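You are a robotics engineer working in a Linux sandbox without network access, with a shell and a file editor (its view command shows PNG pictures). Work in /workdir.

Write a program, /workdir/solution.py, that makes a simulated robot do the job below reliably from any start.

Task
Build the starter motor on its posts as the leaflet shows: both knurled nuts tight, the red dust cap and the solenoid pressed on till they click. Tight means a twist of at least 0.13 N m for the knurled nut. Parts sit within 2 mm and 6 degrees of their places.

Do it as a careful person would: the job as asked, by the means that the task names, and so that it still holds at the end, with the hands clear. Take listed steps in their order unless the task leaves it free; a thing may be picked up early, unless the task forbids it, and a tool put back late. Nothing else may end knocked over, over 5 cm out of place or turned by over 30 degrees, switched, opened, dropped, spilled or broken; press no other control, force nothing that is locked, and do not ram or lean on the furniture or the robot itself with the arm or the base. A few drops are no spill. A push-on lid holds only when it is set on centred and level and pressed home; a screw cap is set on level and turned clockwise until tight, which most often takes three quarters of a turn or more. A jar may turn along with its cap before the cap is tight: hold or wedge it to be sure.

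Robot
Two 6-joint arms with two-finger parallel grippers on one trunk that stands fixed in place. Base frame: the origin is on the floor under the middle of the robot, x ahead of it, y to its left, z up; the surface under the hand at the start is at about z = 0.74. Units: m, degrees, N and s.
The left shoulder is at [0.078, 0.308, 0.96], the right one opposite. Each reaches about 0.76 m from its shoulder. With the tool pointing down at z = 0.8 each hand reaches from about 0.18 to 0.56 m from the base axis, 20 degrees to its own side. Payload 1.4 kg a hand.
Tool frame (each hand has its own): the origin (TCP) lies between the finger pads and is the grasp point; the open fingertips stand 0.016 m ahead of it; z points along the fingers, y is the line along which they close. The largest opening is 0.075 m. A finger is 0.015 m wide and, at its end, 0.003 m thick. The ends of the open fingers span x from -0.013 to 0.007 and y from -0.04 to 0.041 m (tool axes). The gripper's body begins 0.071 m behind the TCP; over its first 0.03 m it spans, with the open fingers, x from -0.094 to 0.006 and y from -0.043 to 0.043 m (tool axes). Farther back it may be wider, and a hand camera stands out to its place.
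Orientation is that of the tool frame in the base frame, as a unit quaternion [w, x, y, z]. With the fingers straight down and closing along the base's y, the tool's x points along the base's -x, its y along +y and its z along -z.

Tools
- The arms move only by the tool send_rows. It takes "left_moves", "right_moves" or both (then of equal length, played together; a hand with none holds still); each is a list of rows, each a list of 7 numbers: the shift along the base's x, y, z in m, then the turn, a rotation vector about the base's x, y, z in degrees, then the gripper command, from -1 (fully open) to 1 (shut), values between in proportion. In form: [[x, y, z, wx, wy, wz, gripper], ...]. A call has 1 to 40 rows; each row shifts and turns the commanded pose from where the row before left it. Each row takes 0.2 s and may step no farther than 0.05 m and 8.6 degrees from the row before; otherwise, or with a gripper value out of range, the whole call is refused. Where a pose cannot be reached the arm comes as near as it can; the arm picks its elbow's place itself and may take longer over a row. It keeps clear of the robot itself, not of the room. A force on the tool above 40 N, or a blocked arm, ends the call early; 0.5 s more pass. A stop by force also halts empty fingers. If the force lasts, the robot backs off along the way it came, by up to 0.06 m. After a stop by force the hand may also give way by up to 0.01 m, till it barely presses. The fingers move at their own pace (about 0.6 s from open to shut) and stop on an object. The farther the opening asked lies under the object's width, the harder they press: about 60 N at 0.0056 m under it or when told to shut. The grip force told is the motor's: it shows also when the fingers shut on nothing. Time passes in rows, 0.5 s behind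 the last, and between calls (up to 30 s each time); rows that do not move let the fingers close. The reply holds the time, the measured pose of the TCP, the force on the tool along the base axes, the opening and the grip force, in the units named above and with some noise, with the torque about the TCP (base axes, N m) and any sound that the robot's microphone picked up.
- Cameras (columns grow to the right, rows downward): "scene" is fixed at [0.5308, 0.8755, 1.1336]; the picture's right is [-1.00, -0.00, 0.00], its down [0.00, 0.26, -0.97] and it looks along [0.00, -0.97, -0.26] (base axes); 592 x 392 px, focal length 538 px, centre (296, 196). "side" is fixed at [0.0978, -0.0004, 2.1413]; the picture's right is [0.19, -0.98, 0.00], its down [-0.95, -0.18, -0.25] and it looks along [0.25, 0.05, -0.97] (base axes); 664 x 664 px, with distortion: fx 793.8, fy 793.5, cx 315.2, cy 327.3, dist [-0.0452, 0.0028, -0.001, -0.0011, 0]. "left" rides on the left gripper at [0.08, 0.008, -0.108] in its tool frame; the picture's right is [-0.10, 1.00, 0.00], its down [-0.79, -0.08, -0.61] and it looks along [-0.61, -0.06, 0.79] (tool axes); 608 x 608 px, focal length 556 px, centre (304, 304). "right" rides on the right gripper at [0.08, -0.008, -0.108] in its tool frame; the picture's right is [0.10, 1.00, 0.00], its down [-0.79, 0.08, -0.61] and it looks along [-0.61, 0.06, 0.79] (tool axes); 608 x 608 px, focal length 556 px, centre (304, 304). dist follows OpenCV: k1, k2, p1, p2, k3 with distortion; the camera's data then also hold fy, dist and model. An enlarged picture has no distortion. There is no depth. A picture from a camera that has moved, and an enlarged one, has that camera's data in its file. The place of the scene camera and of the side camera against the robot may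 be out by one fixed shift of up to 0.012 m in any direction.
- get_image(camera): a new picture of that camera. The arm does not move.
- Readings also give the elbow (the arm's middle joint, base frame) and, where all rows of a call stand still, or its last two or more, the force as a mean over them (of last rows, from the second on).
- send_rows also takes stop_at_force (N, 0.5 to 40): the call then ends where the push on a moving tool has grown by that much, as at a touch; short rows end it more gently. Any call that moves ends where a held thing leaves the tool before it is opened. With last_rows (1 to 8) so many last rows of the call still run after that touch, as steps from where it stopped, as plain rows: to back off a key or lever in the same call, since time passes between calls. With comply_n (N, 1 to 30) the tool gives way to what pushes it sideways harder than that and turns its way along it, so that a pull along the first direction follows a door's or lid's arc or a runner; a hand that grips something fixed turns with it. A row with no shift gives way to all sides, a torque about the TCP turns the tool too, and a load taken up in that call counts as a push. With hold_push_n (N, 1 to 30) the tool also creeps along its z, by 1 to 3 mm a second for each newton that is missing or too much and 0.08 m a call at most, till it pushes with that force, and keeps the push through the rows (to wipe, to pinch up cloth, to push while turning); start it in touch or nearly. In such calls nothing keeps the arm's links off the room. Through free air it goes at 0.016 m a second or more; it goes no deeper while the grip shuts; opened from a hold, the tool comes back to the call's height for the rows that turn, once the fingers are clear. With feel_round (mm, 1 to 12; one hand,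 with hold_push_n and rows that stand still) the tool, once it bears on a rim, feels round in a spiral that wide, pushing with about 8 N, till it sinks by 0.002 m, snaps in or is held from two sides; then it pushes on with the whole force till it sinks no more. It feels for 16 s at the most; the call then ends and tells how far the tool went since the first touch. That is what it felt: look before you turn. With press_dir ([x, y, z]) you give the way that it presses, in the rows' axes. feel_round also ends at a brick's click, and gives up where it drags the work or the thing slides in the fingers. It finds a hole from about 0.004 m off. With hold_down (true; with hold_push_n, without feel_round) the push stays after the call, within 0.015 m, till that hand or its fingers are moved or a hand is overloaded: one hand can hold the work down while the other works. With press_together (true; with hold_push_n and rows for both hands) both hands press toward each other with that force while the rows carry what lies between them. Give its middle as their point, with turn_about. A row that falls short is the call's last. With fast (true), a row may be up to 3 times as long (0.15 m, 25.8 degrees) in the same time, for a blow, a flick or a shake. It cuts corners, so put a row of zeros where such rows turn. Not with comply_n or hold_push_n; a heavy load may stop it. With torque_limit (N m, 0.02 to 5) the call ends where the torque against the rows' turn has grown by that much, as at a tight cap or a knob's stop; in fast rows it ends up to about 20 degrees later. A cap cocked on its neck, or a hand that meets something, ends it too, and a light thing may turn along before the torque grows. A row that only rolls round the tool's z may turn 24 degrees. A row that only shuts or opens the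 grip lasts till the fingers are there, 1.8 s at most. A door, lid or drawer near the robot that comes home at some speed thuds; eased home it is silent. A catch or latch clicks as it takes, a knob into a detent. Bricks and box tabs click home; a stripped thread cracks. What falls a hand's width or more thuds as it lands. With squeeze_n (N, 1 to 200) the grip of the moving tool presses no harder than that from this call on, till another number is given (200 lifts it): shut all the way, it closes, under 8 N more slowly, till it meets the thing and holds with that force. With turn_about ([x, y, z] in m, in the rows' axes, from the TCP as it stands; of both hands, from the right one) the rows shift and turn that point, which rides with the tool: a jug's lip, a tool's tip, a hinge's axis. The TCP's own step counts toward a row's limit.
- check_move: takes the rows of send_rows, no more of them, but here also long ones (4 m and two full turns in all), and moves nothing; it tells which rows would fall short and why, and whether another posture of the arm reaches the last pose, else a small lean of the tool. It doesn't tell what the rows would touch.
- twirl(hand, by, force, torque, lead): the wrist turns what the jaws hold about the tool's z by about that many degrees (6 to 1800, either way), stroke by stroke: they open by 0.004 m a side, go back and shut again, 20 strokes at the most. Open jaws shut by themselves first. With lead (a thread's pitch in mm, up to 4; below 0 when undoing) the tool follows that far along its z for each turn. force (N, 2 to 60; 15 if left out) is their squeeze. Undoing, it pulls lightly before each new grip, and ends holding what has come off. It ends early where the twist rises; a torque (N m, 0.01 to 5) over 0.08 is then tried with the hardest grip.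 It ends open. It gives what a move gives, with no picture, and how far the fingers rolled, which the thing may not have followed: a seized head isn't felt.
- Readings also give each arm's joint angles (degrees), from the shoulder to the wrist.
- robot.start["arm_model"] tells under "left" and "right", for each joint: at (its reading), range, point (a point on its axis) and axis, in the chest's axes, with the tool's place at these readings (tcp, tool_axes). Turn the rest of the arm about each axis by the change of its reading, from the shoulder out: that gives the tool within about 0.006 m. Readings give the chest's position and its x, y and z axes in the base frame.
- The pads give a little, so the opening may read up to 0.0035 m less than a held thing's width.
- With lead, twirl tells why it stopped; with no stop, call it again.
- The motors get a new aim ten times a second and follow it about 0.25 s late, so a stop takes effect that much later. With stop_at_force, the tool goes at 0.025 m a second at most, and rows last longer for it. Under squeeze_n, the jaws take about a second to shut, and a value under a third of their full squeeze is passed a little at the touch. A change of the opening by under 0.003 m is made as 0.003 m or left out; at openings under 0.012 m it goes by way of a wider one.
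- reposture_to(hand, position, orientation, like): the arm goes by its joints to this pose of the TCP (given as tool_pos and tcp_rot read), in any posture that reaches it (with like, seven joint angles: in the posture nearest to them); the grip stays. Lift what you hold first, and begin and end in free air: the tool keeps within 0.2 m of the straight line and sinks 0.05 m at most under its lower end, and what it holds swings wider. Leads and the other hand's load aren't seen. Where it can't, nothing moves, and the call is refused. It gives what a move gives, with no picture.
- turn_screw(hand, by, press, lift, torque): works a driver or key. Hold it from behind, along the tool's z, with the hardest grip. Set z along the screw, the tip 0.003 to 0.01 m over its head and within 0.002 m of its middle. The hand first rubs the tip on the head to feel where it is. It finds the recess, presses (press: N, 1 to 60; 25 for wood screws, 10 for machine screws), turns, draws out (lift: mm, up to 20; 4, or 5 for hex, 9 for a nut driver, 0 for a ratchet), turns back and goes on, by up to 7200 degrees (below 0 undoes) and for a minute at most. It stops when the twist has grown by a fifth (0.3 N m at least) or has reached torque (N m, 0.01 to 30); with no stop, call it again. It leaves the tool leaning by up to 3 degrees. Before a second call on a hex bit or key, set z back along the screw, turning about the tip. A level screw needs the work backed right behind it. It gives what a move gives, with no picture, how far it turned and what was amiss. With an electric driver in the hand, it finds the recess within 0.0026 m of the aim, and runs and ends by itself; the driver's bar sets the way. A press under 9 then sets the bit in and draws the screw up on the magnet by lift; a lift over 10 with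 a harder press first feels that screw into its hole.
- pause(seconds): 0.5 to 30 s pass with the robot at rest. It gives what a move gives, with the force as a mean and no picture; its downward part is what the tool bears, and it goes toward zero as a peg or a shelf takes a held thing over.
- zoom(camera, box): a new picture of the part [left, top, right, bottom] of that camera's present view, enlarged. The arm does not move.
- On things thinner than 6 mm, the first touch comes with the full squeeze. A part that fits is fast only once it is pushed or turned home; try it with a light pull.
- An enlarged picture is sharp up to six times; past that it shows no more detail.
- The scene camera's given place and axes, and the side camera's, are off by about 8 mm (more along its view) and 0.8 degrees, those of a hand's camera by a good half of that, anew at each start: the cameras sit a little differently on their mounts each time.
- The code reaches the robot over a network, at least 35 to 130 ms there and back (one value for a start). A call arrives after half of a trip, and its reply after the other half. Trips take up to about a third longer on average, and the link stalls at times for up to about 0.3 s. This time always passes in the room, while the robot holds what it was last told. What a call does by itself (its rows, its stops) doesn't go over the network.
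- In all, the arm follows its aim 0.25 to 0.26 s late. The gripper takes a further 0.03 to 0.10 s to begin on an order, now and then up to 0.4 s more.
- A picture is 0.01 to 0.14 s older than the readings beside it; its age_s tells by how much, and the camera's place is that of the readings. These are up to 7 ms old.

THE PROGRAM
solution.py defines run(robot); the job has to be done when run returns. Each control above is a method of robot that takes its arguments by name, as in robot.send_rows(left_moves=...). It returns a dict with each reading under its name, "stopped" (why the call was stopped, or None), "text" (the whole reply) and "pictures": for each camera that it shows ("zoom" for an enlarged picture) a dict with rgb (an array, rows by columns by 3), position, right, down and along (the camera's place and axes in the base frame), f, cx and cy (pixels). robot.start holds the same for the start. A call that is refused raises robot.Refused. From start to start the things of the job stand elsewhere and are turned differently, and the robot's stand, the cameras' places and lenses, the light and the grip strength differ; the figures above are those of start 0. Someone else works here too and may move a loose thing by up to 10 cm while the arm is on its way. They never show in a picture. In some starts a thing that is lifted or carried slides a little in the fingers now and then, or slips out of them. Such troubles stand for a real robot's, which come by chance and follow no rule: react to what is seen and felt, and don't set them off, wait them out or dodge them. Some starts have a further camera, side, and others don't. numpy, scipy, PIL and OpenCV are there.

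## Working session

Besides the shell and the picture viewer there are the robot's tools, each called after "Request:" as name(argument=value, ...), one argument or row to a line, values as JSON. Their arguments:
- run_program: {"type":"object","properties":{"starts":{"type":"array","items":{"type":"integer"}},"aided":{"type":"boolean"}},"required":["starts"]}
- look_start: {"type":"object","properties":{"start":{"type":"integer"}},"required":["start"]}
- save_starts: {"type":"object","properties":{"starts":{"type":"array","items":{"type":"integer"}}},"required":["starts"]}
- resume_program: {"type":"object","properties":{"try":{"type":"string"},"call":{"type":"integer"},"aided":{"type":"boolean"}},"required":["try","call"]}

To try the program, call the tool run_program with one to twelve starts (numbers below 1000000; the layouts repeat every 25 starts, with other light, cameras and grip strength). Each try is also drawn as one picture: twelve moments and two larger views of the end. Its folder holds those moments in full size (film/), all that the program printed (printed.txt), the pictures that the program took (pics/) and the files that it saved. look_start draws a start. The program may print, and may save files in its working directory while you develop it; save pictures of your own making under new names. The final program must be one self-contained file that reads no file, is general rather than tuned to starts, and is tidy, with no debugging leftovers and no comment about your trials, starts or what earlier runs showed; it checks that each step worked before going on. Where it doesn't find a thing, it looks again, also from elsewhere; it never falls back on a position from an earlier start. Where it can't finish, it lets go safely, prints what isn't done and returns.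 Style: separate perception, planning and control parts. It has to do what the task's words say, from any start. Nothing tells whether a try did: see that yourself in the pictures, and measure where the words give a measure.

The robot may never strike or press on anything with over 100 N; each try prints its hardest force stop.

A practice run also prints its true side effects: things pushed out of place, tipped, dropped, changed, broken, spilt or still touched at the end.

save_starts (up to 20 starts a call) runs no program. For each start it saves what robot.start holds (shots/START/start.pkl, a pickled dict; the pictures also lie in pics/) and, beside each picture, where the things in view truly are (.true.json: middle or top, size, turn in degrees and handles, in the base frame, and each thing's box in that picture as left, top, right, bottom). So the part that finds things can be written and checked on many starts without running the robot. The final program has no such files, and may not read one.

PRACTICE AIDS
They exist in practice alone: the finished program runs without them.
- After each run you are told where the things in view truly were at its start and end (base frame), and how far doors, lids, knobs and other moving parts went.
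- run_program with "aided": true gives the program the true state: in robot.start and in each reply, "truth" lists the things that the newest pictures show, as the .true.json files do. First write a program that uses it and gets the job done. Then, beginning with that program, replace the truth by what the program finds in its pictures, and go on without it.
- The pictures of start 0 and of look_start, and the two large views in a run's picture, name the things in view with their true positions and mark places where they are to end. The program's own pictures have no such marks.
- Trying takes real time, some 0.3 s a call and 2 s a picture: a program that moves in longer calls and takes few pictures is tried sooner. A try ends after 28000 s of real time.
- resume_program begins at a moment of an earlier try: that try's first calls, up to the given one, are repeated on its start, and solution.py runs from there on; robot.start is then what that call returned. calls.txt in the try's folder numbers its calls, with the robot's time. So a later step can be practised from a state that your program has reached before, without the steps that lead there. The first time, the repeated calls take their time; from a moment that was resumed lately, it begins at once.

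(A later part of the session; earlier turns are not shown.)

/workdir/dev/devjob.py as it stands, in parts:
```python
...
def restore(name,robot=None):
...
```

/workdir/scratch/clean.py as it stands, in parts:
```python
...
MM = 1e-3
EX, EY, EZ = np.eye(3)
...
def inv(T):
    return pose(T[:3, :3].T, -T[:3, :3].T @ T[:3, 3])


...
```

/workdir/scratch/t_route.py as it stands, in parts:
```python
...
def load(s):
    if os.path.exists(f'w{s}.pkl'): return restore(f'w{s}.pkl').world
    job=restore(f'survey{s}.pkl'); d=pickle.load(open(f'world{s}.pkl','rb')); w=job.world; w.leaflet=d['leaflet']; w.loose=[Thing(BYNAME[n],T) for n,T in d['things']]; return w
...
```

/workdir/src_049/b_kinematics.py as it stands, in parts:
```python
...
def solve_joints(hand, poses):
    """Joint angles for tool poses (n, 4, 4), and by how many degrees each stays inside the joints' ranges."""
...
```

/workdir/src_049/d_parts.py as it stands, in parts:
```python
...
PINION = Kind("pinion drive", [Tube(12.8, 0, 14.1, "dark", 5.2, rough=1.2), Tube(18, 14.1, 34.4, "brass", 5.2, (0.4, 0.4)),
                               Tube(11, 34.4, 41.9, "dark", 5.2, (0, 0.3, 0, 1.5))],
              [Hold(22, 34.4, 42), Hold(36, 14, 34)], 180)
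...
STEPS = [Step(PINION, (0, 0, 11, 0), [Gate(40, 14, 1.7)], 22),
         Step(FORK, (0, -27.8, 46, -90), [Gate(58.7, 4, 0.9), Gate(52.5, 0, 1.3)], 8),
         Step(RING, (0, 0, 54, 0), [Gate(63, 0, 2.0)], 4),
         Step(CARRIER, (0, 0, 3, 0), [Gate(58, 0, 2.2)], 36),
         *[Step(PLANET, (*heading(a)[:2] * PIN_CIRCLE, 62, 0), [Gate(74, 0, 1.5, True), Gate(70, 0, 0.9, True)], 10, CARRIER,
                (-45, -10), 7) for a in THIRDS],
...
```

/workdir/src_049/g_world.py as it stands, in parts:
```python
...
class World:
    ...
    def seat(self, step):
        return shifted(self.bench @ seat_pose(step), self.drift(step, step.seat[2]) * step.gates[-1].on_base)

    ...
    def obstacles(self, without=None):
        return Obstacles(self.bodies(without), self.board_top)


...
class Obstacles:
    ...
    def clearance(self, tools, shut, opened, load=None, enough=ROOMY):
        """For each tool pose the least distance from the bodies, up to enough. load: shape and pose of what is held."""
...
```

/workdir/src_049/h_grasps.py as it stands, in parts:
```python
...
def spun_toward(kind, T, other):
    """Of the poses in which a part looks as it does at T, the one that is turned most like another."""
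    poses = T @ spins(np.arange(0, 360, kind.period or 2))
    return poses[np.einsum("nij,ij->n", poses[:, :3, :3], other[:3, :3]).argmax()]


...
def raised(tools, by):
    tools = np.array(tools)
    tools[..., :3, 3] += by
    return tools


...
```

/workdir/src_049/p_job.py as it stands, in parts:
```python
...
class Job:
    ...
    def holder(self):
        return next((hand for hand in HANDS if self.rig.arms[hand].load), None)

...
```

```bash
cd /workdir && sed -n 1,383p src/h_grasps.py
```

```text
from g_world import *

SPIN_STEP, PAD_LENGTH = 15, 26 * MM
TYPICAL_SQUEEZE_COST = 0.3
# A planet has to stand out so far under the fingertips to catch its pin before they meet the ring's rim.
PLANET_LEAD = 4.8 * MM


def leaning_tool(azimuth, tilt):
    """Tool axes with the fingers leaning from straight down toward a heading, closing level."""
    z = heading(azimuth) * math.sin(math.radians(tilt)) - EZ * math.cos(math.radians(tilt))
    y = heading(azimuth + 90)
    return np.column_stack([cross(y, z), y, z])


def spins(turns):
    poses = np.tile(np.eye(4), (len(turns), 1, 1))
    poses[:, :3, :3] = Rotation.from_euler("z", np.reshape(turns, (-1, 1)), degrees=True).as_matrix()
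    return poses


def symmetries(kind):
    """The motions that leave a part looking the same."""
    turns = spins(np.arange(0, 360, kind.period or SPIN_STEP))
    return np.concatenate([turns, end_for_end(kind) @ turns]) if kind.flips else turns


def spun_toward(kind, T, other):
    """Of the poses in which a part looks as it does at T, the one that is turned most like another."""
    poses = T @ spins(np.arange(0, 360, kind.period or 2))
    return poses[np.einsum("nij,ij->n", poses[:, :3, :3], other[:3, :3]).argmax()]


def end_for_end(kind):
    return pose(turn(EX, 180), EZ * kind.height)


# An aim of the tool at a hold is a row of: its turn about the part's axis, its tilt, a point of its pads (mm from their
# middle, and from their tips), and the height on the part (mm) that this point is put at.
def usual_aims(kind, hold):
    span = hold.z1 - hold.z0
    heights = np.arange(hold.z0 - 4, hold.z1 + 6, 1.5) if span < 15 else np.linspace(hold.z0 + 4, hold.z1 - 4, 6)
    turns = [a for a in hold.turns or range(0, 360, SPIN_STEP) if a < (kind.period or 1)]
    aims = list(itertools.product(turns, range(-130, 141, 10), [0], [5] + [13] * (span > 11), heights))
    if kind in (NUT, SPRING):
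        aims += itertools.product([0], (-140, -130, -120, 120, 130, 140), [0], [2.5], heights)
    if kind is PLANET:
        aims += itertools.product([0], range(-45, -9, 5), [-4.8], [0], [hold.z1 - 2.3])
    return np.array(aims, float)


def random_aims(hold, seed, count=20000):
    rng = np.random.default_rng(seed)
    turns = rng.choice(hold.turns, count) if hold.turns else rng.uniform(0, 360, count)
    return np.c_[turns, rng.uniform((-180, -4, 0.3, hold.z0 - 2), (180, 4, 9, hold.z1 + 2), (count, 4))]


def aimed_tools(hold, aims):
    """The poses of the tool, in the part's frame, for some aims at a hold."""
    turns, tilt, aside, depth, height = aims.T
    tools = np.tile(np.eye(4), (len(aims), 1, 1))
    axes = Rotation.from_rotvec(hold.skew, degrees=True) * Rotation.from_euler("ZY", np.c_[turns, 180 - tilt], degrees=True)
    tools[:, :3, :3] = axes.as_matrix()
    points = spins(turns)[:, :3, :2] @ hold.at + np.outer(height, EZ)
    tools[:, :3, 3] = (points - axes.apply(np.c_[aside, 0 * aside, 16 - depth])) * MM
    return tools


def skew_slack(hold):
    """How much farther apart the pads may bear for closing askew. A round hold is the same from all round its axis."""
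    if hold.turns:
        return math.radians(np.linalg.norm(hold.skew)) * PAD_LENGTH
    return math.radians(np.linalg.norm(hold.skew[:2])) * min((hold.z1 - hold.z0) * MM, PAD_LENGTH)


def pad_contact(hold, aims):
    """Length (mm) and middle height of the line along which the pads touch a hold, allowing for a small miss."""
    _, tilt, aside, depth, height = aims.T[..., None]
    heights, lengths = np.arange(hold.z0 + 0.25, hold.z1, 0.5), []
    sin, cos = np.sin(np.radians(tilt)), np.cos(np.radians(tilt))
    for miss in (-1.5, 1.5, 0):
        x, z = aside - miss * cos - (heights - height) * sin, 16 - depth + miss * sin - (heights - height) * cos
        front, back = (np.interp(z, FINGER_SECTIONS[::-1, 0], FINGER_SECTIONS[::-1, k]) for k in (1, 2))
        touching = (np.abs(z) < 16) & (x < front) & (x > np.maximum(back, -12))
        lengths.append(0.5 * touching.sum(1))
    return np.min(lengths, 0), touching @ heights / np.maximum(touching.sum(1), 1)


# A way to hold a part: the tool's pose in the part's frame, its cost, the width and the height at which the pads bear,
# the tool's tilt, whether only the corners of the fingers hold, and how much narrower the grip may turn out.
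Grip = namedtuple("Grip", "tool cost width contact tilt shallow slack", defaults=(0.0,))


def least_contact(kind, hold):
    return min(1.2 if kind is PLANET else 3.5 if kind.grams > 12 else 2.5, hold.z1 - hold.z0 - 0.8)


def grips_at(kind, hold, aims, least):
    """The grips for those of some aims at a hold that give a least length (mm) of contact."""
    length, height = pad_contact(hold, aims)
    tools, width = aimed_tools(hold, aims), hold.width * MM + skew_slack(hold)
    part = Obstacles([(kind.shape, np.eye(4))])

    def clear(rows, *misses):
        for miss in misses:
            if rows.any():
                rows[rows] = part.clearance(raised(tools[rows], EZ * miss * MM), width + 2 * MM, width + 4 * MM, enough=MM) > 0.3 * MM
        return rows

    good = clear(length >= least, 0)
    forgiving = clear(good.copy(), -1.2, 1.2)
    _, tilt, _, depth, _ = aims.T
    cost = (1 + kind.grams / 140) * (2 / np.maximum(length, 1) - 0.08) + 0.15 * (depth < 10) + 0.5 * ~forgiving
    cost += 0.4 * bool(hold.at[1] and not hold.turns) + 0.03 * np.linalg.norm(hold.skew)
    return [Grip(tools[k], cost[k], width, height[k] * MM, tilt[k], depth[k] == 0, skew_slack(hold)) for k in np.flatnonzero(good)]


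class Grips:
    """Some grips on a kind of part, as arrays. Each makes a group with those that differ only by the part's symmetry."""

    def __init__(self, kind, grips, taken=False):
        motions, self.taken = symmetries(kind), taken
        self.listed, self.groups, self.group = grips, len(grips), np.repeat(np.arange(len(grips)), len(motions))
        tools, self.cost, self.width, self.contact, self.tilt, self.shallow, slack = (np.array(column)[self.group] for column in zip(*grips))
        self.tools, self.shut = np.tile(motions, (len(grips), 1, 1)) @ tools, self.width - slack


@functools.lru_cache(2)
def grips_of(kind):
    return Grips(kind, [grip for hold in kind.holds for grip in grips_at(kind, hold, usual_aims(kind, hold), least_contact(kind, hold))])


class Load(Thing):
    """A part in a hand: its pose in the tool frame, and the grip that it was taken with."""

    def __init__(self, kind, T, grip):
        super().__init__(kind, T)
        self.grip, self.width = grip, grip.width

    def grips(self):
        """The grip as it is now."""
        return Grips(self.kind, [self.grip._replace(tool=inv(self.T), cost=0.0)], taken=True)


def raised(tools, by):
    tools = np.array(tools)
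    tools[..., :3, 3] += by
    return tools


def raised_along(tool, shifts):
    return raised(np.tile(tool, (len(shifts), 1, 1)), shifts)


def comes_from_above(tools):
    return (np.abs(tools[:, 2, 1]) < 0.55) & (tools[:, 2, 2] < 0.2)


def reach_cost(hand, tools):
    """How awkward tool poses are for an arm; infinite where it can't take them."""
    q, margin = solve_joints(hand, tools)
    cost = 2.0 / np.maximum(margin, 1) + 0.3 * (np.abs(q[:, 4] - 90) / 60) ** 2 + 0.1 * (q[:, 5] / 100) ** 2
    cost += (np.maximum(55 - q[:, 2], 0) / 16) ** 2
    room = trunk_gap(hand, tools)
    return np.where((margin > 4.5) & (room > 3 * MM), cost + 0.5 * (room < 18 * MM), np.inf)


# How the hand comes to a part or leaves it: the grip used, how far above the pose the part is let go, the opening,
# the straight way of the open hand into free air, and that of the hand with the part once it has lifted it free.
Access = namedtuple("Access", "cost index lift opening way carry")


def headroom(others, shape, T):
    """How far a part has to rise from a pose to come free of any holder that it is in, and of all else close round it."""
    points = others.points.reshape(-1, 3)
    level = points * [1, 1, 0] + EZ * apply(T, shape.middle)[2]
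    around = shape.hull_distance(apply(inv(T), level)) < 3 * MM
    return max(points[around, 2].max(initial=0) - apply(T, shape.skin)[:, 2].min() + 5 * MM, 10 * MM)


class Setting:
    """A part, and all that is in the way of a hand that moves it."""

    def __init__(self, world, thing):
        self.world, self.thing, self.others = world, thing, world.obstacles(without=thing)


class Site:
    """A pose of a part, and what each grip costs there. The costs are guesses until they have been checked.

    At a tight site, as on the motor, the hand keeps only a little distance from other things."""

    def __init__(self, setting, T, step=None, grips=None, tight=False):
        self.setting, self.world, self.thing, self.others = setting, setting.world, setting.thing, setting.others
        self.T, self.up, self.step, self.grips = T, T[2, :3], step, grips or grips_of(self.thing.kind)
        self.headroom = (step.gates[0].height - step.seat[2] + 12) * MM if step else headroom(self.others, self.thing.kind.shape, T)
        self.lifts = np.unique(np.linspace(0, step.slide if step else 0, 8).round()) * MM
        if self.thing.kind is PLANET and step:
            self.lifts = self.lifts[-1:]
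        self.tight = tight or self.world.on_motor(apply(T, self.thing.kind.shape.middle))
        self.least, self.margins = (0.7 * MM, (2.0, 4.0)) if self.tight else (2.5 * MM, (5.0, 9.0))
        self.checked, self.costs = {}, {hand: self.guess(hand) for hand in HANDS}

    def tools(self, rows):
        return self.T @ self.grips.tools[rows]

    def guess(self, hand):
        tools, kind = self.T @ self.grips.tools, self.thing.kind
        cost = np.full(len(tools), np.inf)
        least, most = self.step.tilts if self.step else ANY_TILT
        rows = np.flatnonzero(comes_from_above(tools) & (self.grips.tilt >= least) & (self.grips.tilt <= most))
        if self.step and kind is PLANET:
            rows = rows[self.grips.shallow[rows]]
            rows = rows[transformed(self.grips.tools[rows], gripper_points(self.grips.width[rows]))[..., 2].min(1) > PLANET_LEAD]
        cost[rows] = reach_cost(hand, tools[rows]) * (1 + self.grips.shallow[rows])
        if self.step and kind is PLANET:
            cost += 0.06 * np.maximum(-15 - self.grips.tilt, 0)
        if not self.step and not self.grips.taken:
            rows = np.flatnonzero(np.isfinite(cost) & self.grips.shallow)
            cost[rows[~self.can_touch_down(tools[rows])]] = np.inf
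        rows = np.flatnonzero(np.isfinite(cost))
        cost[rows] += 0.5 * reach_cost(hand, raised(tools[rows], EZ * self.headroom))
        above_ground = ground_clearance(self.world, tools[rows], self.grips.width[rows] + 2 * self.margins[0] * MM)
        cost[rows] += np.where(above_ground > 1.4 * MM, 2 * MM / np.maximum(above_ground, MM) - 0.05, np.inf)
        cost += 1.2 * self.world.failures_near(hand, tools)
        moment = 0.12 * kind.grams * np.abs(self.grips.contact - kind.height / 2) * math.hypot(*self.T[:2, 2])
        return cost + 1.5 * np.abs(tools[:, 2, 1]) + moment + moment ** 3 + TYPICAL_SQUEEZE_COST

    def can_touch_down(self, tools):
        """Whether the fingertips can be set on the ground round a part that lies flat, with nothing else touching."""
        world, middle = self.world, apply(self.T, self.thing.kind.shape.middle)
        level = world.ground(middle)
        if abs(self.T[2, 2]) < 0.99 or middle[2] - level > 8 * MM or not len(tools):
            return np.zeros(len(tools), bool)
        points = transformed(tools, gripper_points(np.full(len(tools), 30 * MM)))
        sink = points[..., 2].min(1) - level
        heights = points[..., 2] - sink[:, None]
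        free = (heights > world.ground(points, 7 * MM) - 0.1 * MM) & ((heights > level + MM) | (world.ground(points, -3 * MM) >= level))
        return free.all(1) & (self.others.clearance(raised(tools, -np.outer(sink, EZ)), 16 * MM, 30 * MM, enough=3 * MM) > 2 * MM)

    def best_of_groups(self, hand):
        return self.costs[hand].reshape(self.grips.groups, -1).min(1)

    def check(self, hand, group):
        """The best access with a grip of a group, or None where checking it has made it dearer."""
        rows = np.flatnonzero((self.grips.group == group) & np.isfinite(self.costs[hand]))
        rows = rows[np.argsort(self.costs[hand][rows])]
        if (hand, rows[0]) in self.checked:
            return self.checked[hand, rows[0]]
        cramped = self.others.wrist_clearance(hand, self.tools(rows)) < 2 * MM
        if cramped.any():
            self.costs[hand][rows[cramped]] = np.inf
            return None
        rows = np.array([k for k in rows[:8] if (hand, k) not in self.checked])
        widths, shut = self.grips.width[rows], self.grips.shut[rows]
        least, margins = self.least, self.margins
        best = {}
        for lift, margin in itertools.product(self.lifts[::-1], margins):
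            live = np.array([(lift, margin) == (self.lifts[-1], margins[0]) or k in best for k in rows])
            openings = np.minimum(widths[live] + 2 * margin * MM, FULL_OPENING)
            room = self.others.clearance(raised(self.tools(rows[live]), EZ * lift), shut[live], openings, enough=8 * MM)
            for k, opening, space in zip(rows[live], openings, room):
                cost = least / max(space, 1e-4) * 1.5 + 1.2 * lift / max(self.lifts[-1], 15 * MM) + 0.1 * (margin == margins[0])
                if space > least and (k not in best or cost < best[k][0]):
                    best[k] = cost, lift, opening
        for k in rows:
            crowding, *ways = self.ways_out(hand, k, *best[k][1:]) if k in best else [np.inf]
            self.costs[hand][k] += crowding + best.get(k, [0])[0] - TYPICAL_SQUEEZE_COST
            self.checked[hand, k] = Access(self.costs[hand][k], k, *best[k][1:], *ways) if crowding < np.inf else None
        return None

    def ways_out(self, hand, index, lift, opening):
        """The cost of the ways into free air, and these ways: that of the open hand, and that of the hand with the part."""
        tool, width, shape = self.tools(index), self.grips.width[index], self.thing.kind.shape
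        crowding, way = way_out(hand, raised(tool, EZ * lift), opening, [self.others, Obstacles([(shape, self.T)])])
        rising = raised_along(tool, np.outer(np.linspace(lift, self.headroom, 6)[1:], EZ))
        if way is None or self.others.clearance(rising, self.grips.shut[index], width, enough=2 * MM).min() < 0.8 * MM:
            return np.inf, None, None
        more, carry = way_out(hand, rising[-1], width, [self.others], (shape, inv(self.grips.tools[index])))
        return crowding + more, way, carry


def way_out(hand, tool, opening, obstacles, load=None):
    """The cost of the best straight way that takes a hand into free air (up, back along its fingers, or aslant), and that
    way. The farther the hand is on it, the more room it should have from the first of the obstacles."""
    closing, back = tool[:3, 1], -tool[:3, 2]
    lengths = np.array([4, 10, 18, 28, 40, 55, 70, 85, 100, 120, 140, 160]) * MM
    aside, wanted, best = unit(cross(closing, EZ)), np.minimum(0.7 * MM + 0.1 * lengths, 7 * MM), (np.inf, None)
    for direction in [unit(EZ - closing[2] * closing), back, unit(back + EZ)] + [unit(EZ + k * aside) for k in (1, -1)]:
        tools = raised_along(tool, np.outer(lengths, direction))
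        rooms = [some.clearance(tools, opening, opening, load) for some in obstacles]
        room = np.min([obstacles[0].wrist_clearance(hand, tools), *rooms], 0)
        good = np.minimum.accumulate(room) > (2.5 if load else 0.7) * MM
        good &= np.minimum.accumulate(solve_joints(hand, tools)[1]) > 3
        good &= (np.minimum.accumulate(room[::-1])[::-1] > 11 * MM) & (lengths > 25 * MM)
        if good.any():
            cost = 0.6 * max((wanted / rooms[0])[:good.argmax() + 1].max() - 1, 0)
            best = (cost, direction * lengths[good.argmax()]) if cost < best[0] - 0.2 else best
        if best[0] < 0.2:
            break
    return best


def within_reach(site, tools):
    """Which of some tool poses, in the frame of a part, either hand can take where the part lies."""
    tools = site.T @ tools
    rows = np.flatnonzero(comes_from_above(tools))
    return rows[np.isfinite(np.minimum(*(reach_cost(hand, tools[rows]) for hand in HANDS)))]


def has_room(site, tools, width, slack=0.0):
    """Whether an open hand has room at each of some tool poses, in the frame of a part."""
    tools, opening = site.T @ tools, width + slack + 2 * site.margins[0] * MM
    free = ground_clearance(site.world, tools, opening) > 1.4 * MM
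    if free.any():
        free[free] = site.others.clearance(tools[free], width, opening, enough=3 * MM) > site.least
    return free


def end_grips(site, count=12000):
    """Grips on the two ends of a short, round part that lies on its side."""
    kind = site.thing.kind
    if kind not in (NUT, PLANET, CAP, SPRING, PINION) or abs(site.T[2, 2]) > 0.5:
        return []
    face = min(hold.width for hold in kind.holds) / 2 * MM
    turns, beyond, aside = np.random.default_rng(0).uniform((0, -face, -face - 5 * MM), (360, face, face + 5 * MM), (count, 3)).T
    overlap = 0.8 * face - np.hypot(np.maximum(np.abs(aside) - 5.4 * MM, 0), np.maximum(-beyond, 0))
    across = pose(np.column_stack([EY, EZ, EX]), EZ * kind.height / 2 - EX * 16 * MM)
    tools = spins(turns) @ raised_along(across, np.c_[beyond, aside, 0 * aside])
    rows = within_reach(site, tools)
    rows = rows[(overlap[rows] > 3 * MM) & has_room(site, tools[rows], kind.height)]
    costs = 0.8 + (np.abs(aside) - beyond) / face / 2
    return [Grip(tools[k], costs[k], kind.height, kind.height / 2, 90, False) for k in rows[np.argsort(costs[rows])][:40]]


def spare_grips(site, skews=(0,) * 8):
    """Grips for a loose part that is hard to get at: those of very many, drawn at random, that fit where it lies.

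    They may be askew about the vertical by some angles. Then the part turns into line, or is held by its corners."""
    kind, fitting = site.thing.kind, end_grips(site)
    for hold, (seed, skew) in itertools.product(kind.holds, enumerate(skews)):
        hold = hold._replace(skew=site.up * skew)
        aims, least = random_aims(hold, seed), least_contact(kind, hold) * (0.6 if site.tight and kind.grams < 12 else 1)
        tools = aimed_tools(hold, aims)
        rows = within_reach(site, tools)[:3000]
        rows = rows[pad_contact(hold, aims[rows])[0] >= least][:1500]
        rows = rows[has_room(site, tools[rows], hold.width * MM, skew_slack(hold))][:25]
        fitting += grips_at(kind, hold, aims[rows], least) if len(rows) else []
    return fitting and Grips(kind, fitting)


class InHand:
    """The start of a route for a part that a hand holds already."""

    def __init__(self, world, hand, load):
        self.setting, self.hand, self.grips, self.up = Setting(world, load), hand, load.grips(), -load.T[2, :3]

    def best_of_groups(self, hand):
        return np.array([0.0 if hand == self.hand else np.inf])

    def check(self, hand, group):
        return True


Transfer = namedtuple("Transfer", "cost hand source target take give")


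def transfer_costs(source, target):
    style = source.grips.cost.reshape(source.grips.groups, -1)[:, 0]
    return np.array([style + source.best_of_groups(hand) + target.best_of_groups(hand) for hand in HANDS])


def best_transfer(source, target, at_most=np.inf):
    """The cheapest way to carry a part from one site to another in one grip."""
    while True:
        costs = transfer_costs(source, target)
        side, group = np.unravel_index(costs.argmin(), costs.shape)
        if not costs[side, group] < at_most:
            return None
        give = target.check(HANDS[side], group)
        take = give and source.check(HANDS[side], group)
        if take:
            return Transfer(costs[side, group], HANDS[side], source, target, take, give)
```

```bash
cd /workdir/scratch && cat > t_86.py <<'EOF'
from t_route import *
for n in ('063','073','083','094'):
    job=restore('/workdir/runs/049_start86/n/%s.pkl'%n); w=job.world
    hand=job.holder(); load=job.rig.arms[hand].load
    fitT=job.saved['shapes'][0][0]
    step=STEPS[0]; seat=w.seat(step); others=w.obstacles()
    tool=job.rig.tool(hand)
    for name,LT in (('planned',inv(load.grip.tool)),('before',load.T),('seen',inv(tool)@fitT)):
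        tools=np.array([spun_toward(PINION,raised(seat,EZ*(h-11)*MM),tool@LT)@inv(LT) for h in np.linspace(43,20,5)])
        print(n,name,'room',(others.clearance(tools,load.width,np.r_[[load.width]*4,load.width+4*MM],enough=8*MM)/MM).round(1),(others.clearance(tools[-1:],load.width,load.width+8*MM,enough=8*MM)/MM).round(1),'margin',solve_joints(hand,tools)[1].round(1), (inv(LT)[:3,3]/MM).round(1), inv(LT)[:3,2].round(2))
EOF
python3 t_86.py
```

```text
063 planned room [6.8 5.8 4.7 3.2 1.8] [1.6] margin [53.4 53.4 53.4 53.4 53.4] [-9.5  0.  49.4] [ 0.87  0.   -0.5 ]
063 before room [8.  7.4 6.5 5.5 3. ] [2.1] margin [52.  52.1 52.1 52.1 52.1] [-4.   8.1 50.9] [ 0.42 -0.76 -0.5 ]
063 seen room [ 4.   2.7  1.4  0.  -1.4] [-3.4] margin [53.4 53.4 53.4 53.4 53.4] [-3.6  6.1 50.8] [ 0.41 -0.75 -0.52]
073 planned room [8.  7.4 6.5 5.6 3.6] [2.9] margin [41.8 41.8 41.8 41.8 41.8] [-9.5  0.  49.4] [ 0.87  0.   -0.5 ]
073 before room [7.8 6.8 5.8 4.8 2.7] [2.3] margin [41.9 41.9 41.9 41.9 41.9] [-7.6 -4.5 50. ] [ 0.75  0.43 -0.5 ]
073 seen room [ 4.3  3.   1.7  0.4 -2. ] [-1.8] margin [43.4 43.4 43.4 43.4 43.4] [-6.  -3.5 49.3] [ 0.74  0.42 -0.53]
083 planned room [8.  7.4 6.5 5.6 3.6] [2.9] margin [30.5 30.5 30.5 30.5 30.5] [-9.5  0.  49.4] [ 0.87  0.   -0.5 ]
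083 before room [7.6 6.7 5.6 4.6 2.6] [2.2] margin [30.6 30.6 30.6 30.6 30.6] [-4.4  7.5 49.2] [ 0.43 -0.75 -0.5 ]
083 seen room [ 3.9  2.6  1.3  0.2 -1.4] [-2.1] margin [31.5 31.5 31.5 31.5 31.5] [-3.5  6.1 48.2] [ 0.43 -0.74 -0.51]
094 planned room [8.  7.4 6.5 5.6 3.6] [2.9] margin [27.6 27.6 27.6 27.6 27.6] [-9.5  0.  49.4] [ 0.87  0.   -0.5 ]
094 before room [7.6 6.6 5.5 4.4 2.1] [1.7] margin [28.2 28.2 28.2 28.2 28.2] [-8.2 -4.6 48.7] [ 0.74  0.43 -0.51]
094 seen room [ 4.8  3.4  2.1  0.8 -1.6] [-1.4] margin [29.9 29.9 29.9 29.9 29.9] [-7.2 -4.2 48.9] [ 0.73  0.42 -0.53]
```

```bash
cd /workdir && sed -n 60,255p src/k_sight.py; cat scratch/sv_a.txt
```

```text
        if picture is None:
            picture = self.robot.get_image(camera=hand)["pictures"][hand]
        view = view_of(picture, self.calibration.camera(self.rig.arms[hand].posture))
        view.posture, view.balance = self.rig.arms[hand].posture, self.balances.get(hand)
        view.doubt_point = view.eye + view.camera[:3, 2] * 0.15 if around is None else around
        view.doubt = self.calibration.doubt(view.posture, view.doubt_point)
        view.hands = self.hands(hand)
        return view

    def hands(self, hand):
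        """The hands as far as they can hide things from the camera of one of them."""
        return [body for side in (hand, other(hand)) for body in self.rig.bodies(side)[:3]] + [(CAMERA_BODY, self.rig.tool(other(hand)))]

    def loads(self):
        return [body for hand in HANDS for body in self.rig.bodies(hand)[3:]]

    def learn_fingers(self, hand, view):
        camera = self.calibration.mount(hand)
        fit = fit_fingers(View(view.rgb, view.f, view.centre, camera), self.rig.arms[hand].width,
                          1 + 2.5 * self.calibration.mount_spread(hand))
        return fit.score > 0.7 and self.calibration.learn_mount(hand, camera, fit)

    def search_housing(self, view):
        """Finds the housing in a view though it may be far from where it is expected."""
        bench, starts = self.calibration.bench(), []
        middle = apply(bench, HOUSING.middle)
        reach = min(6 + 3 * math.sqrt(self.calibration.doubt(view.posture, middle).diagonal()[:3].max()) / MM, 80)
        for roll, scale in itertools.product((-5, -2.5, 0, 2.5, 5), (0.9, 0.95, 1, 1.05, 1.1)) if reach > 15 else [(0, 1)]:
            T = shifted(turned_about(bench, turn(middle - view.eye, roll), middle), (middle - view.eye) * (scale - 1))
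            merit, shift = slide_search(HOUSING, T, view, reach, grain=1.5, most=200)
            starts.append((merit, swung(T, view, shift, apply(T, HOUSING.middle))))
        starts.sort(key=lambda start: -start[0])
        fit = max((fit_pose(HOUSING, T, [view], stiffness(30, 6), slack=5) for _, T in starts[:3]), key=lambda fit: fit.score)
        return fit_pose(HOUSING, fit.T, [view], stiffness(30, 6), slack=1, most=1200)

    def learn_housing(self, view):
        """Calibrates with a view of the bare housing. Tells whether it showed the housing well."""
        self.place(view, sure=True)
        if len(seen_edges(HOUSING, self.calibration.bench(), view)[0]) < 250:
            return False
        fit = self.search_housing(view)
        note("housing", hand=view.posture.hand, fit=fit, moved=motion_between(self.calibration.bench(), fit.T, fit.point))
        return fit.score > 0.55 and fit.count > 250 and self.calibration.learn_bench(view, fit)

    def learn_board(self, view):
        """Calibrates with the edges of the board that a view shows: first those of its colour, then all."""
        self.place(view, sure=True)
        bench = self.calibration.bench()
        occluders = [(HOUSING, bench)]
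        points = seen_edges(BOARD_TOP, bench, view, occluders)[0]
        if len(points) < 25:
            return False
        blue = cv2.resize(paint_map(view, "board") // 2 + 60, tuple(view.size.tolist()))
        coloured = View(np.dstack([blue] * 3), view.f, view.centre, view.camera)
        coloured.hands = view.hands
        fit = fit_pose(BOARD_TOP, bench, [coloured], stiffness(10, 1.5), occluders, 9, points.mean(0), finest=2)
        fit = fit_pose(BOARD_TOP, fit.T, [view], stiffness(30, 6), occluders, 1.5, points.mean(0))
        note("board", hand=view.posture.hand, fit=fit, moved=motion_between(bench, fit.T, fit.point))
        return fit.score > 0.6 and self.calibration.learn_bench(view, fit)

    def place(self, view, sure=False):
        """Gives a view, taken with the hand open, the pose that the calibration now makes of its posture."""
        view.camera = self.calibration.camera(view.posture)
        view.doubt_point = view.eye + view.camera[:3, 2] * 0.3
        view.doubt = np.zeros((6, 6)) if sure else self.calibration.doubt(view.posture, view.doubt_point)
        view.hands = gripper_bodies(self.calibration.tool(view.posture), FULL_OPENING) + view.hands[3:]

    def anchor(self, view, without=None):
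        """Corrects a view's pose, and with it its hand's, by where it shows the motor. Tells whether it could."""
        world, shape, arm = self.world, self.world.motor_shape(without), self.rig.arms[view.posture.hand]
        doubt, view.doubt = view.doubt, np.zeros((6, 6))
        pivot = apply(inv(world.bench), view.doubt_point)
        occluders = self.loads() + [thing.body for thing in world.loose] + world.fixtures
        unsure = [thing for thing in world.built if thing.kind in LOOSELY_SEATED] + [without] * bool(without)
        occluders += [(thing.kind.shape, world.bench @ thing.T) for thing in unsure]
        expected = inv(arm.fix) @ world.bench
        _, shift = slide_search(shape, expected, view, 5, occluders, grain=0.5, most=400)
        start = swung(expected, view, shift, view.doubt_point)
        fit = fit_pose(shape, start, [view], np.linalg.inv(4 * doubt), occluders, 1.5, pivot, world.bench, most=1200)
        view.anchored = fit.score > 0.52 and fit.count > 80
        view.doubt = fit.covariance(view.doubt_point) if view.anchored else doubt
        if view.anchored:
            arm.fix = world.bench @ inv(fit.T)
        view.camera, view.hands = arm.fix @ view.camera, self.hands(view.posture.hand)
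        view.anchor_score = fit.score
        return view.anchored

    def follow_motor(self, view):
        """Looks for the motor farther afield, in case the board has slid. Tells whether it was found."""
        world, shape, starts = self.world, self.world.motor_shape(), []
        for yaw in range(-12, 13, 3):
            T = world.bench @ pose(turn(EZ, yaw))
            merit, shift = slide_search(shape, T, view, 45, self.loads(), grain=1.0, most=300)
            starts.append((merit, slid(T, view, shift, view.doubt_point, level=True)))
        starts.sort(key=lambda start: -start[0])
        fit = max((fit_pose(shape, T, [view], stiffness((10, 10, 0.1), (0.05, 0.05, 4)), self.loads(), 4) for _, T in starts[:3]),
                  key=lambda fit: fit.score)
        note("motor", [view], [(shape, fit.seen_at)], fit=fit, moved=motion_between(world.bench, fit.T, world.bench[:3, 3]))
        found = fit.score > max(0.5, view.anchor_score + 0.15) and fit.count > 150
        if found:
            world.slide_board(pose(turn(EZ, yaw_of(fit.T[:3, 0])), [*fit.T[:2, 3], world.bench[2, 3]]))
        return found

    def motor_views(self, hands, point, without=None):
        """Views of a point of the motor, placed by the motor itself, less a part whose place is in doubt."""
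        views = [self.picture(hand, point, 0.07) for hand in hands]
        if not any([self.anchor(view, without) for view in views]) and any(self.follow_motor(view) for view in views[::-1]):
            for view in views:
                self.anchor(view, without)
        return views

    def seat_views(self, hands, step):
        """Views of the motor with a step's part on it, as is hoped."""
        part = Thing(step.kind, seat_pose(step))
        return self.motor_views(hands, apply(self.world.seat(step), EZ * step.kind.height), without=part)

    def measure_load(self, hand, views, steady):
        """Measures how a part lies in the hand. Unless it has been steady since the last look, it may have slid far."""
        load, tool = self.rig.arms[hand].load, self.rig.tool(hand)
        kind, expected, pads = load.kind, tool @ load.T, apply(tool, EZ * 10 * MM)
        occluders = self.world.motor()
        prior = stiffness((2, 0.7, 2), (1.5, 4, 2.5), tool[:3, :3])

        def fit(start):
            return fit_part(kind, start, views, prior, occluders, 2.0, apply(inv(start), pads), most=900)

        def merit(found):
            return found.score - 0.004 * angle_between(found.T[:3, 2], expected[:3, 2]) - 4 * gap(found.T, expected)[0]

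        best = fit(expected)
        if not steady and kind in (CARRIER, BRUSH_PLATE):
            turned = max(map(fit, best.T @ spins(wrap(np.arange(12, kind.period, 12), kind.period))), key=lambda found: found.score)
            best, expected = (turned, turned.T) if turned.score > best.score + 0.03 else (best, expected)
        if not steady or best.score < load.score - 0.1:
            shifts = np.array([(x, 0, z) for x in range(-12, 13, 2) for z in range(-10, 19, 2)]) @ tool[:3, :3].T * MM
            poses = poses_near(expected, pads, shifts, [turn(tool[:3, 1], a) for a in range(-24, 25, 4)])
            for start in likeliest_poses(kind.shape, poses, views, occluders, 1.2):
                if gap(start, best.T)[0] > 2 * MM or angle_between(start[:3, 2], best.T[:3, 2]) > 3:
                    best = max(best, fit(start), key=lambda found: merit(found) + 0.03 * (found is best))
        return best

    def measure_seated(self, kind, seat, views):
        """Measures a part that should be on its seat but may have stuck above it, have tipped or have turned."""
        occluders = self.loads() + self.world.motor()
        middle = apply(seat, kind.shape.middle)

        def fit(start):
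            return fit_part(kind, start, views, stiffness((1, 1, 2), (2.5, 2.5, 8)), occluders, 1.5)

        def merit(found):
            return found.score * min(found.count / 60, 1) - 8 * gap(found.T, seat)[0] - 0.003 * angle_between(found.T[:3, 2], EZ)

        starts = [shifted(seat, EZ * up * MM) for up in (0, 3, 6, 10)]
        starts += [seat @ pose(turn(EZ, a)) for a in range(-45, 61, 15) if a and kind in (CARRIER, BRUSH_PLATE)]
        best = max(map(fit, starts), key=merit)
        if best.score < 0.62 or gap(best.T, seat)[0] > 1.5 * MM:
            shifts = np.array(list(itertools.product(range(-6, 7, 2), range(-6, 7, 2), range(0, 15, 2)))) * MM
            turns = [np.eye(3)] + [turn(heading(a), tilt) for tilt in (7, 14) for a in range(0, 360, 45)]
            poses = poses_near(shifted(seat, EZ * 4 * MM), middle + EZ * 4 * MM, shifts - EZ * 4 * MM, turns)
            best = max(best, *map(fit, likeliest_poses(kind.shape, poses, views, occluders, 1.2)), key=merit)
        return best

    def measure_nut(self, nut, views):
        """Measures how high a nut is on its stud. It may have gone down since it was last seen."""
        T, occluders = self.world.bench @ nut.T, self.world.motor(without=nut)
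        return max((fit_pose(NUT.shape, shifted(T, -EZ * down * MM), views, stiffness((0.3, 0.3, 2), 1), occluders, 1.0)
                    for down in (0, 1.5, 3, 4.5, 6)), key=lambda fit: fit.score)

    def measure_built(self, thing, views, turns):
        """Measures anew a part of the motor that has play, and may have made one of some turns."""
        occluders = self.loads() + self.world.motor(without=thing)
        prior = stiffness(0.3, (0.3, 0.3, 4) if thing.kind is CARRIER else (1.5, 1.5, 4))
        fit = max((fit_pose(thing.kind.shape, start, views, prior, occluders, 1.2, EZ * 10 * MM, most=900)
                   for start in self.world.bench @ thing.T @ spins(turns)), key=lambda fit: fit.score)
        if fit.score > 0.45 and fit.count > 40:
            self.world.move_built(thing, inv(self.world.bench) @ fit.T)

    def measure_planets(self, views):
        """Measures by how much the carrier, with all its planets on, is turned from its place."""
        world, turns = self.world, self.world.carrier_turn + np.arange(-12, 13, 6)
        occluders = self.loads() + [body for body in world.motor() if body[0] is not PLANET.shape]
        fit = max((fit_pose(PLANET_SET, start, views, stiffness(0.3, (0.3, 0.3, 6)), occluders, 1.2, EZ * 70 * MM, most=900)
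                   for start in world.bench @ spins(turns)), key=lambda fit: fit.score)
        note("planets", views, [(PLANET_SET, fit.seen_at)], fit=fit, moved=motion_between(world.bench, fit.T, apply(world.bench, EZ * 70 * MM)))
        if fit.score < 0.4 or fit.count < 60 or not any(view.anchored for view in views):
            raise Stuck("the planet gears can't be made out")
        world.turn_carrier(yaw_of((inv(world.bench) @ fit.T)[:3, 0]))

    def measure_thing(self, thing, view, reach):
        """Measures a loose part that may be off by reach (mm), as it lies on the ground."""
        shape = thing.kind.shape
        occluders = self.loads() + self.world.bodies(without=thing)
        _, shift = slide_search(shape, thing.T, view, reach, occluders, grain=0.5, most=300)
        start = swung(thing.T, view, shift, thing.middle)
        prior = stiffness((4, 4, 0.7), (3, 3, 6))
        return fit_part(thing.kind, start, [view], prior, occluders, 2.5, expected=thing.T, most=900)
049_start50/find060.pkl 1 missing [] doubt [] hunch [] 27s
049_start50/find060.pkl 2 missing [] doubt [] hunch [] 27s
```

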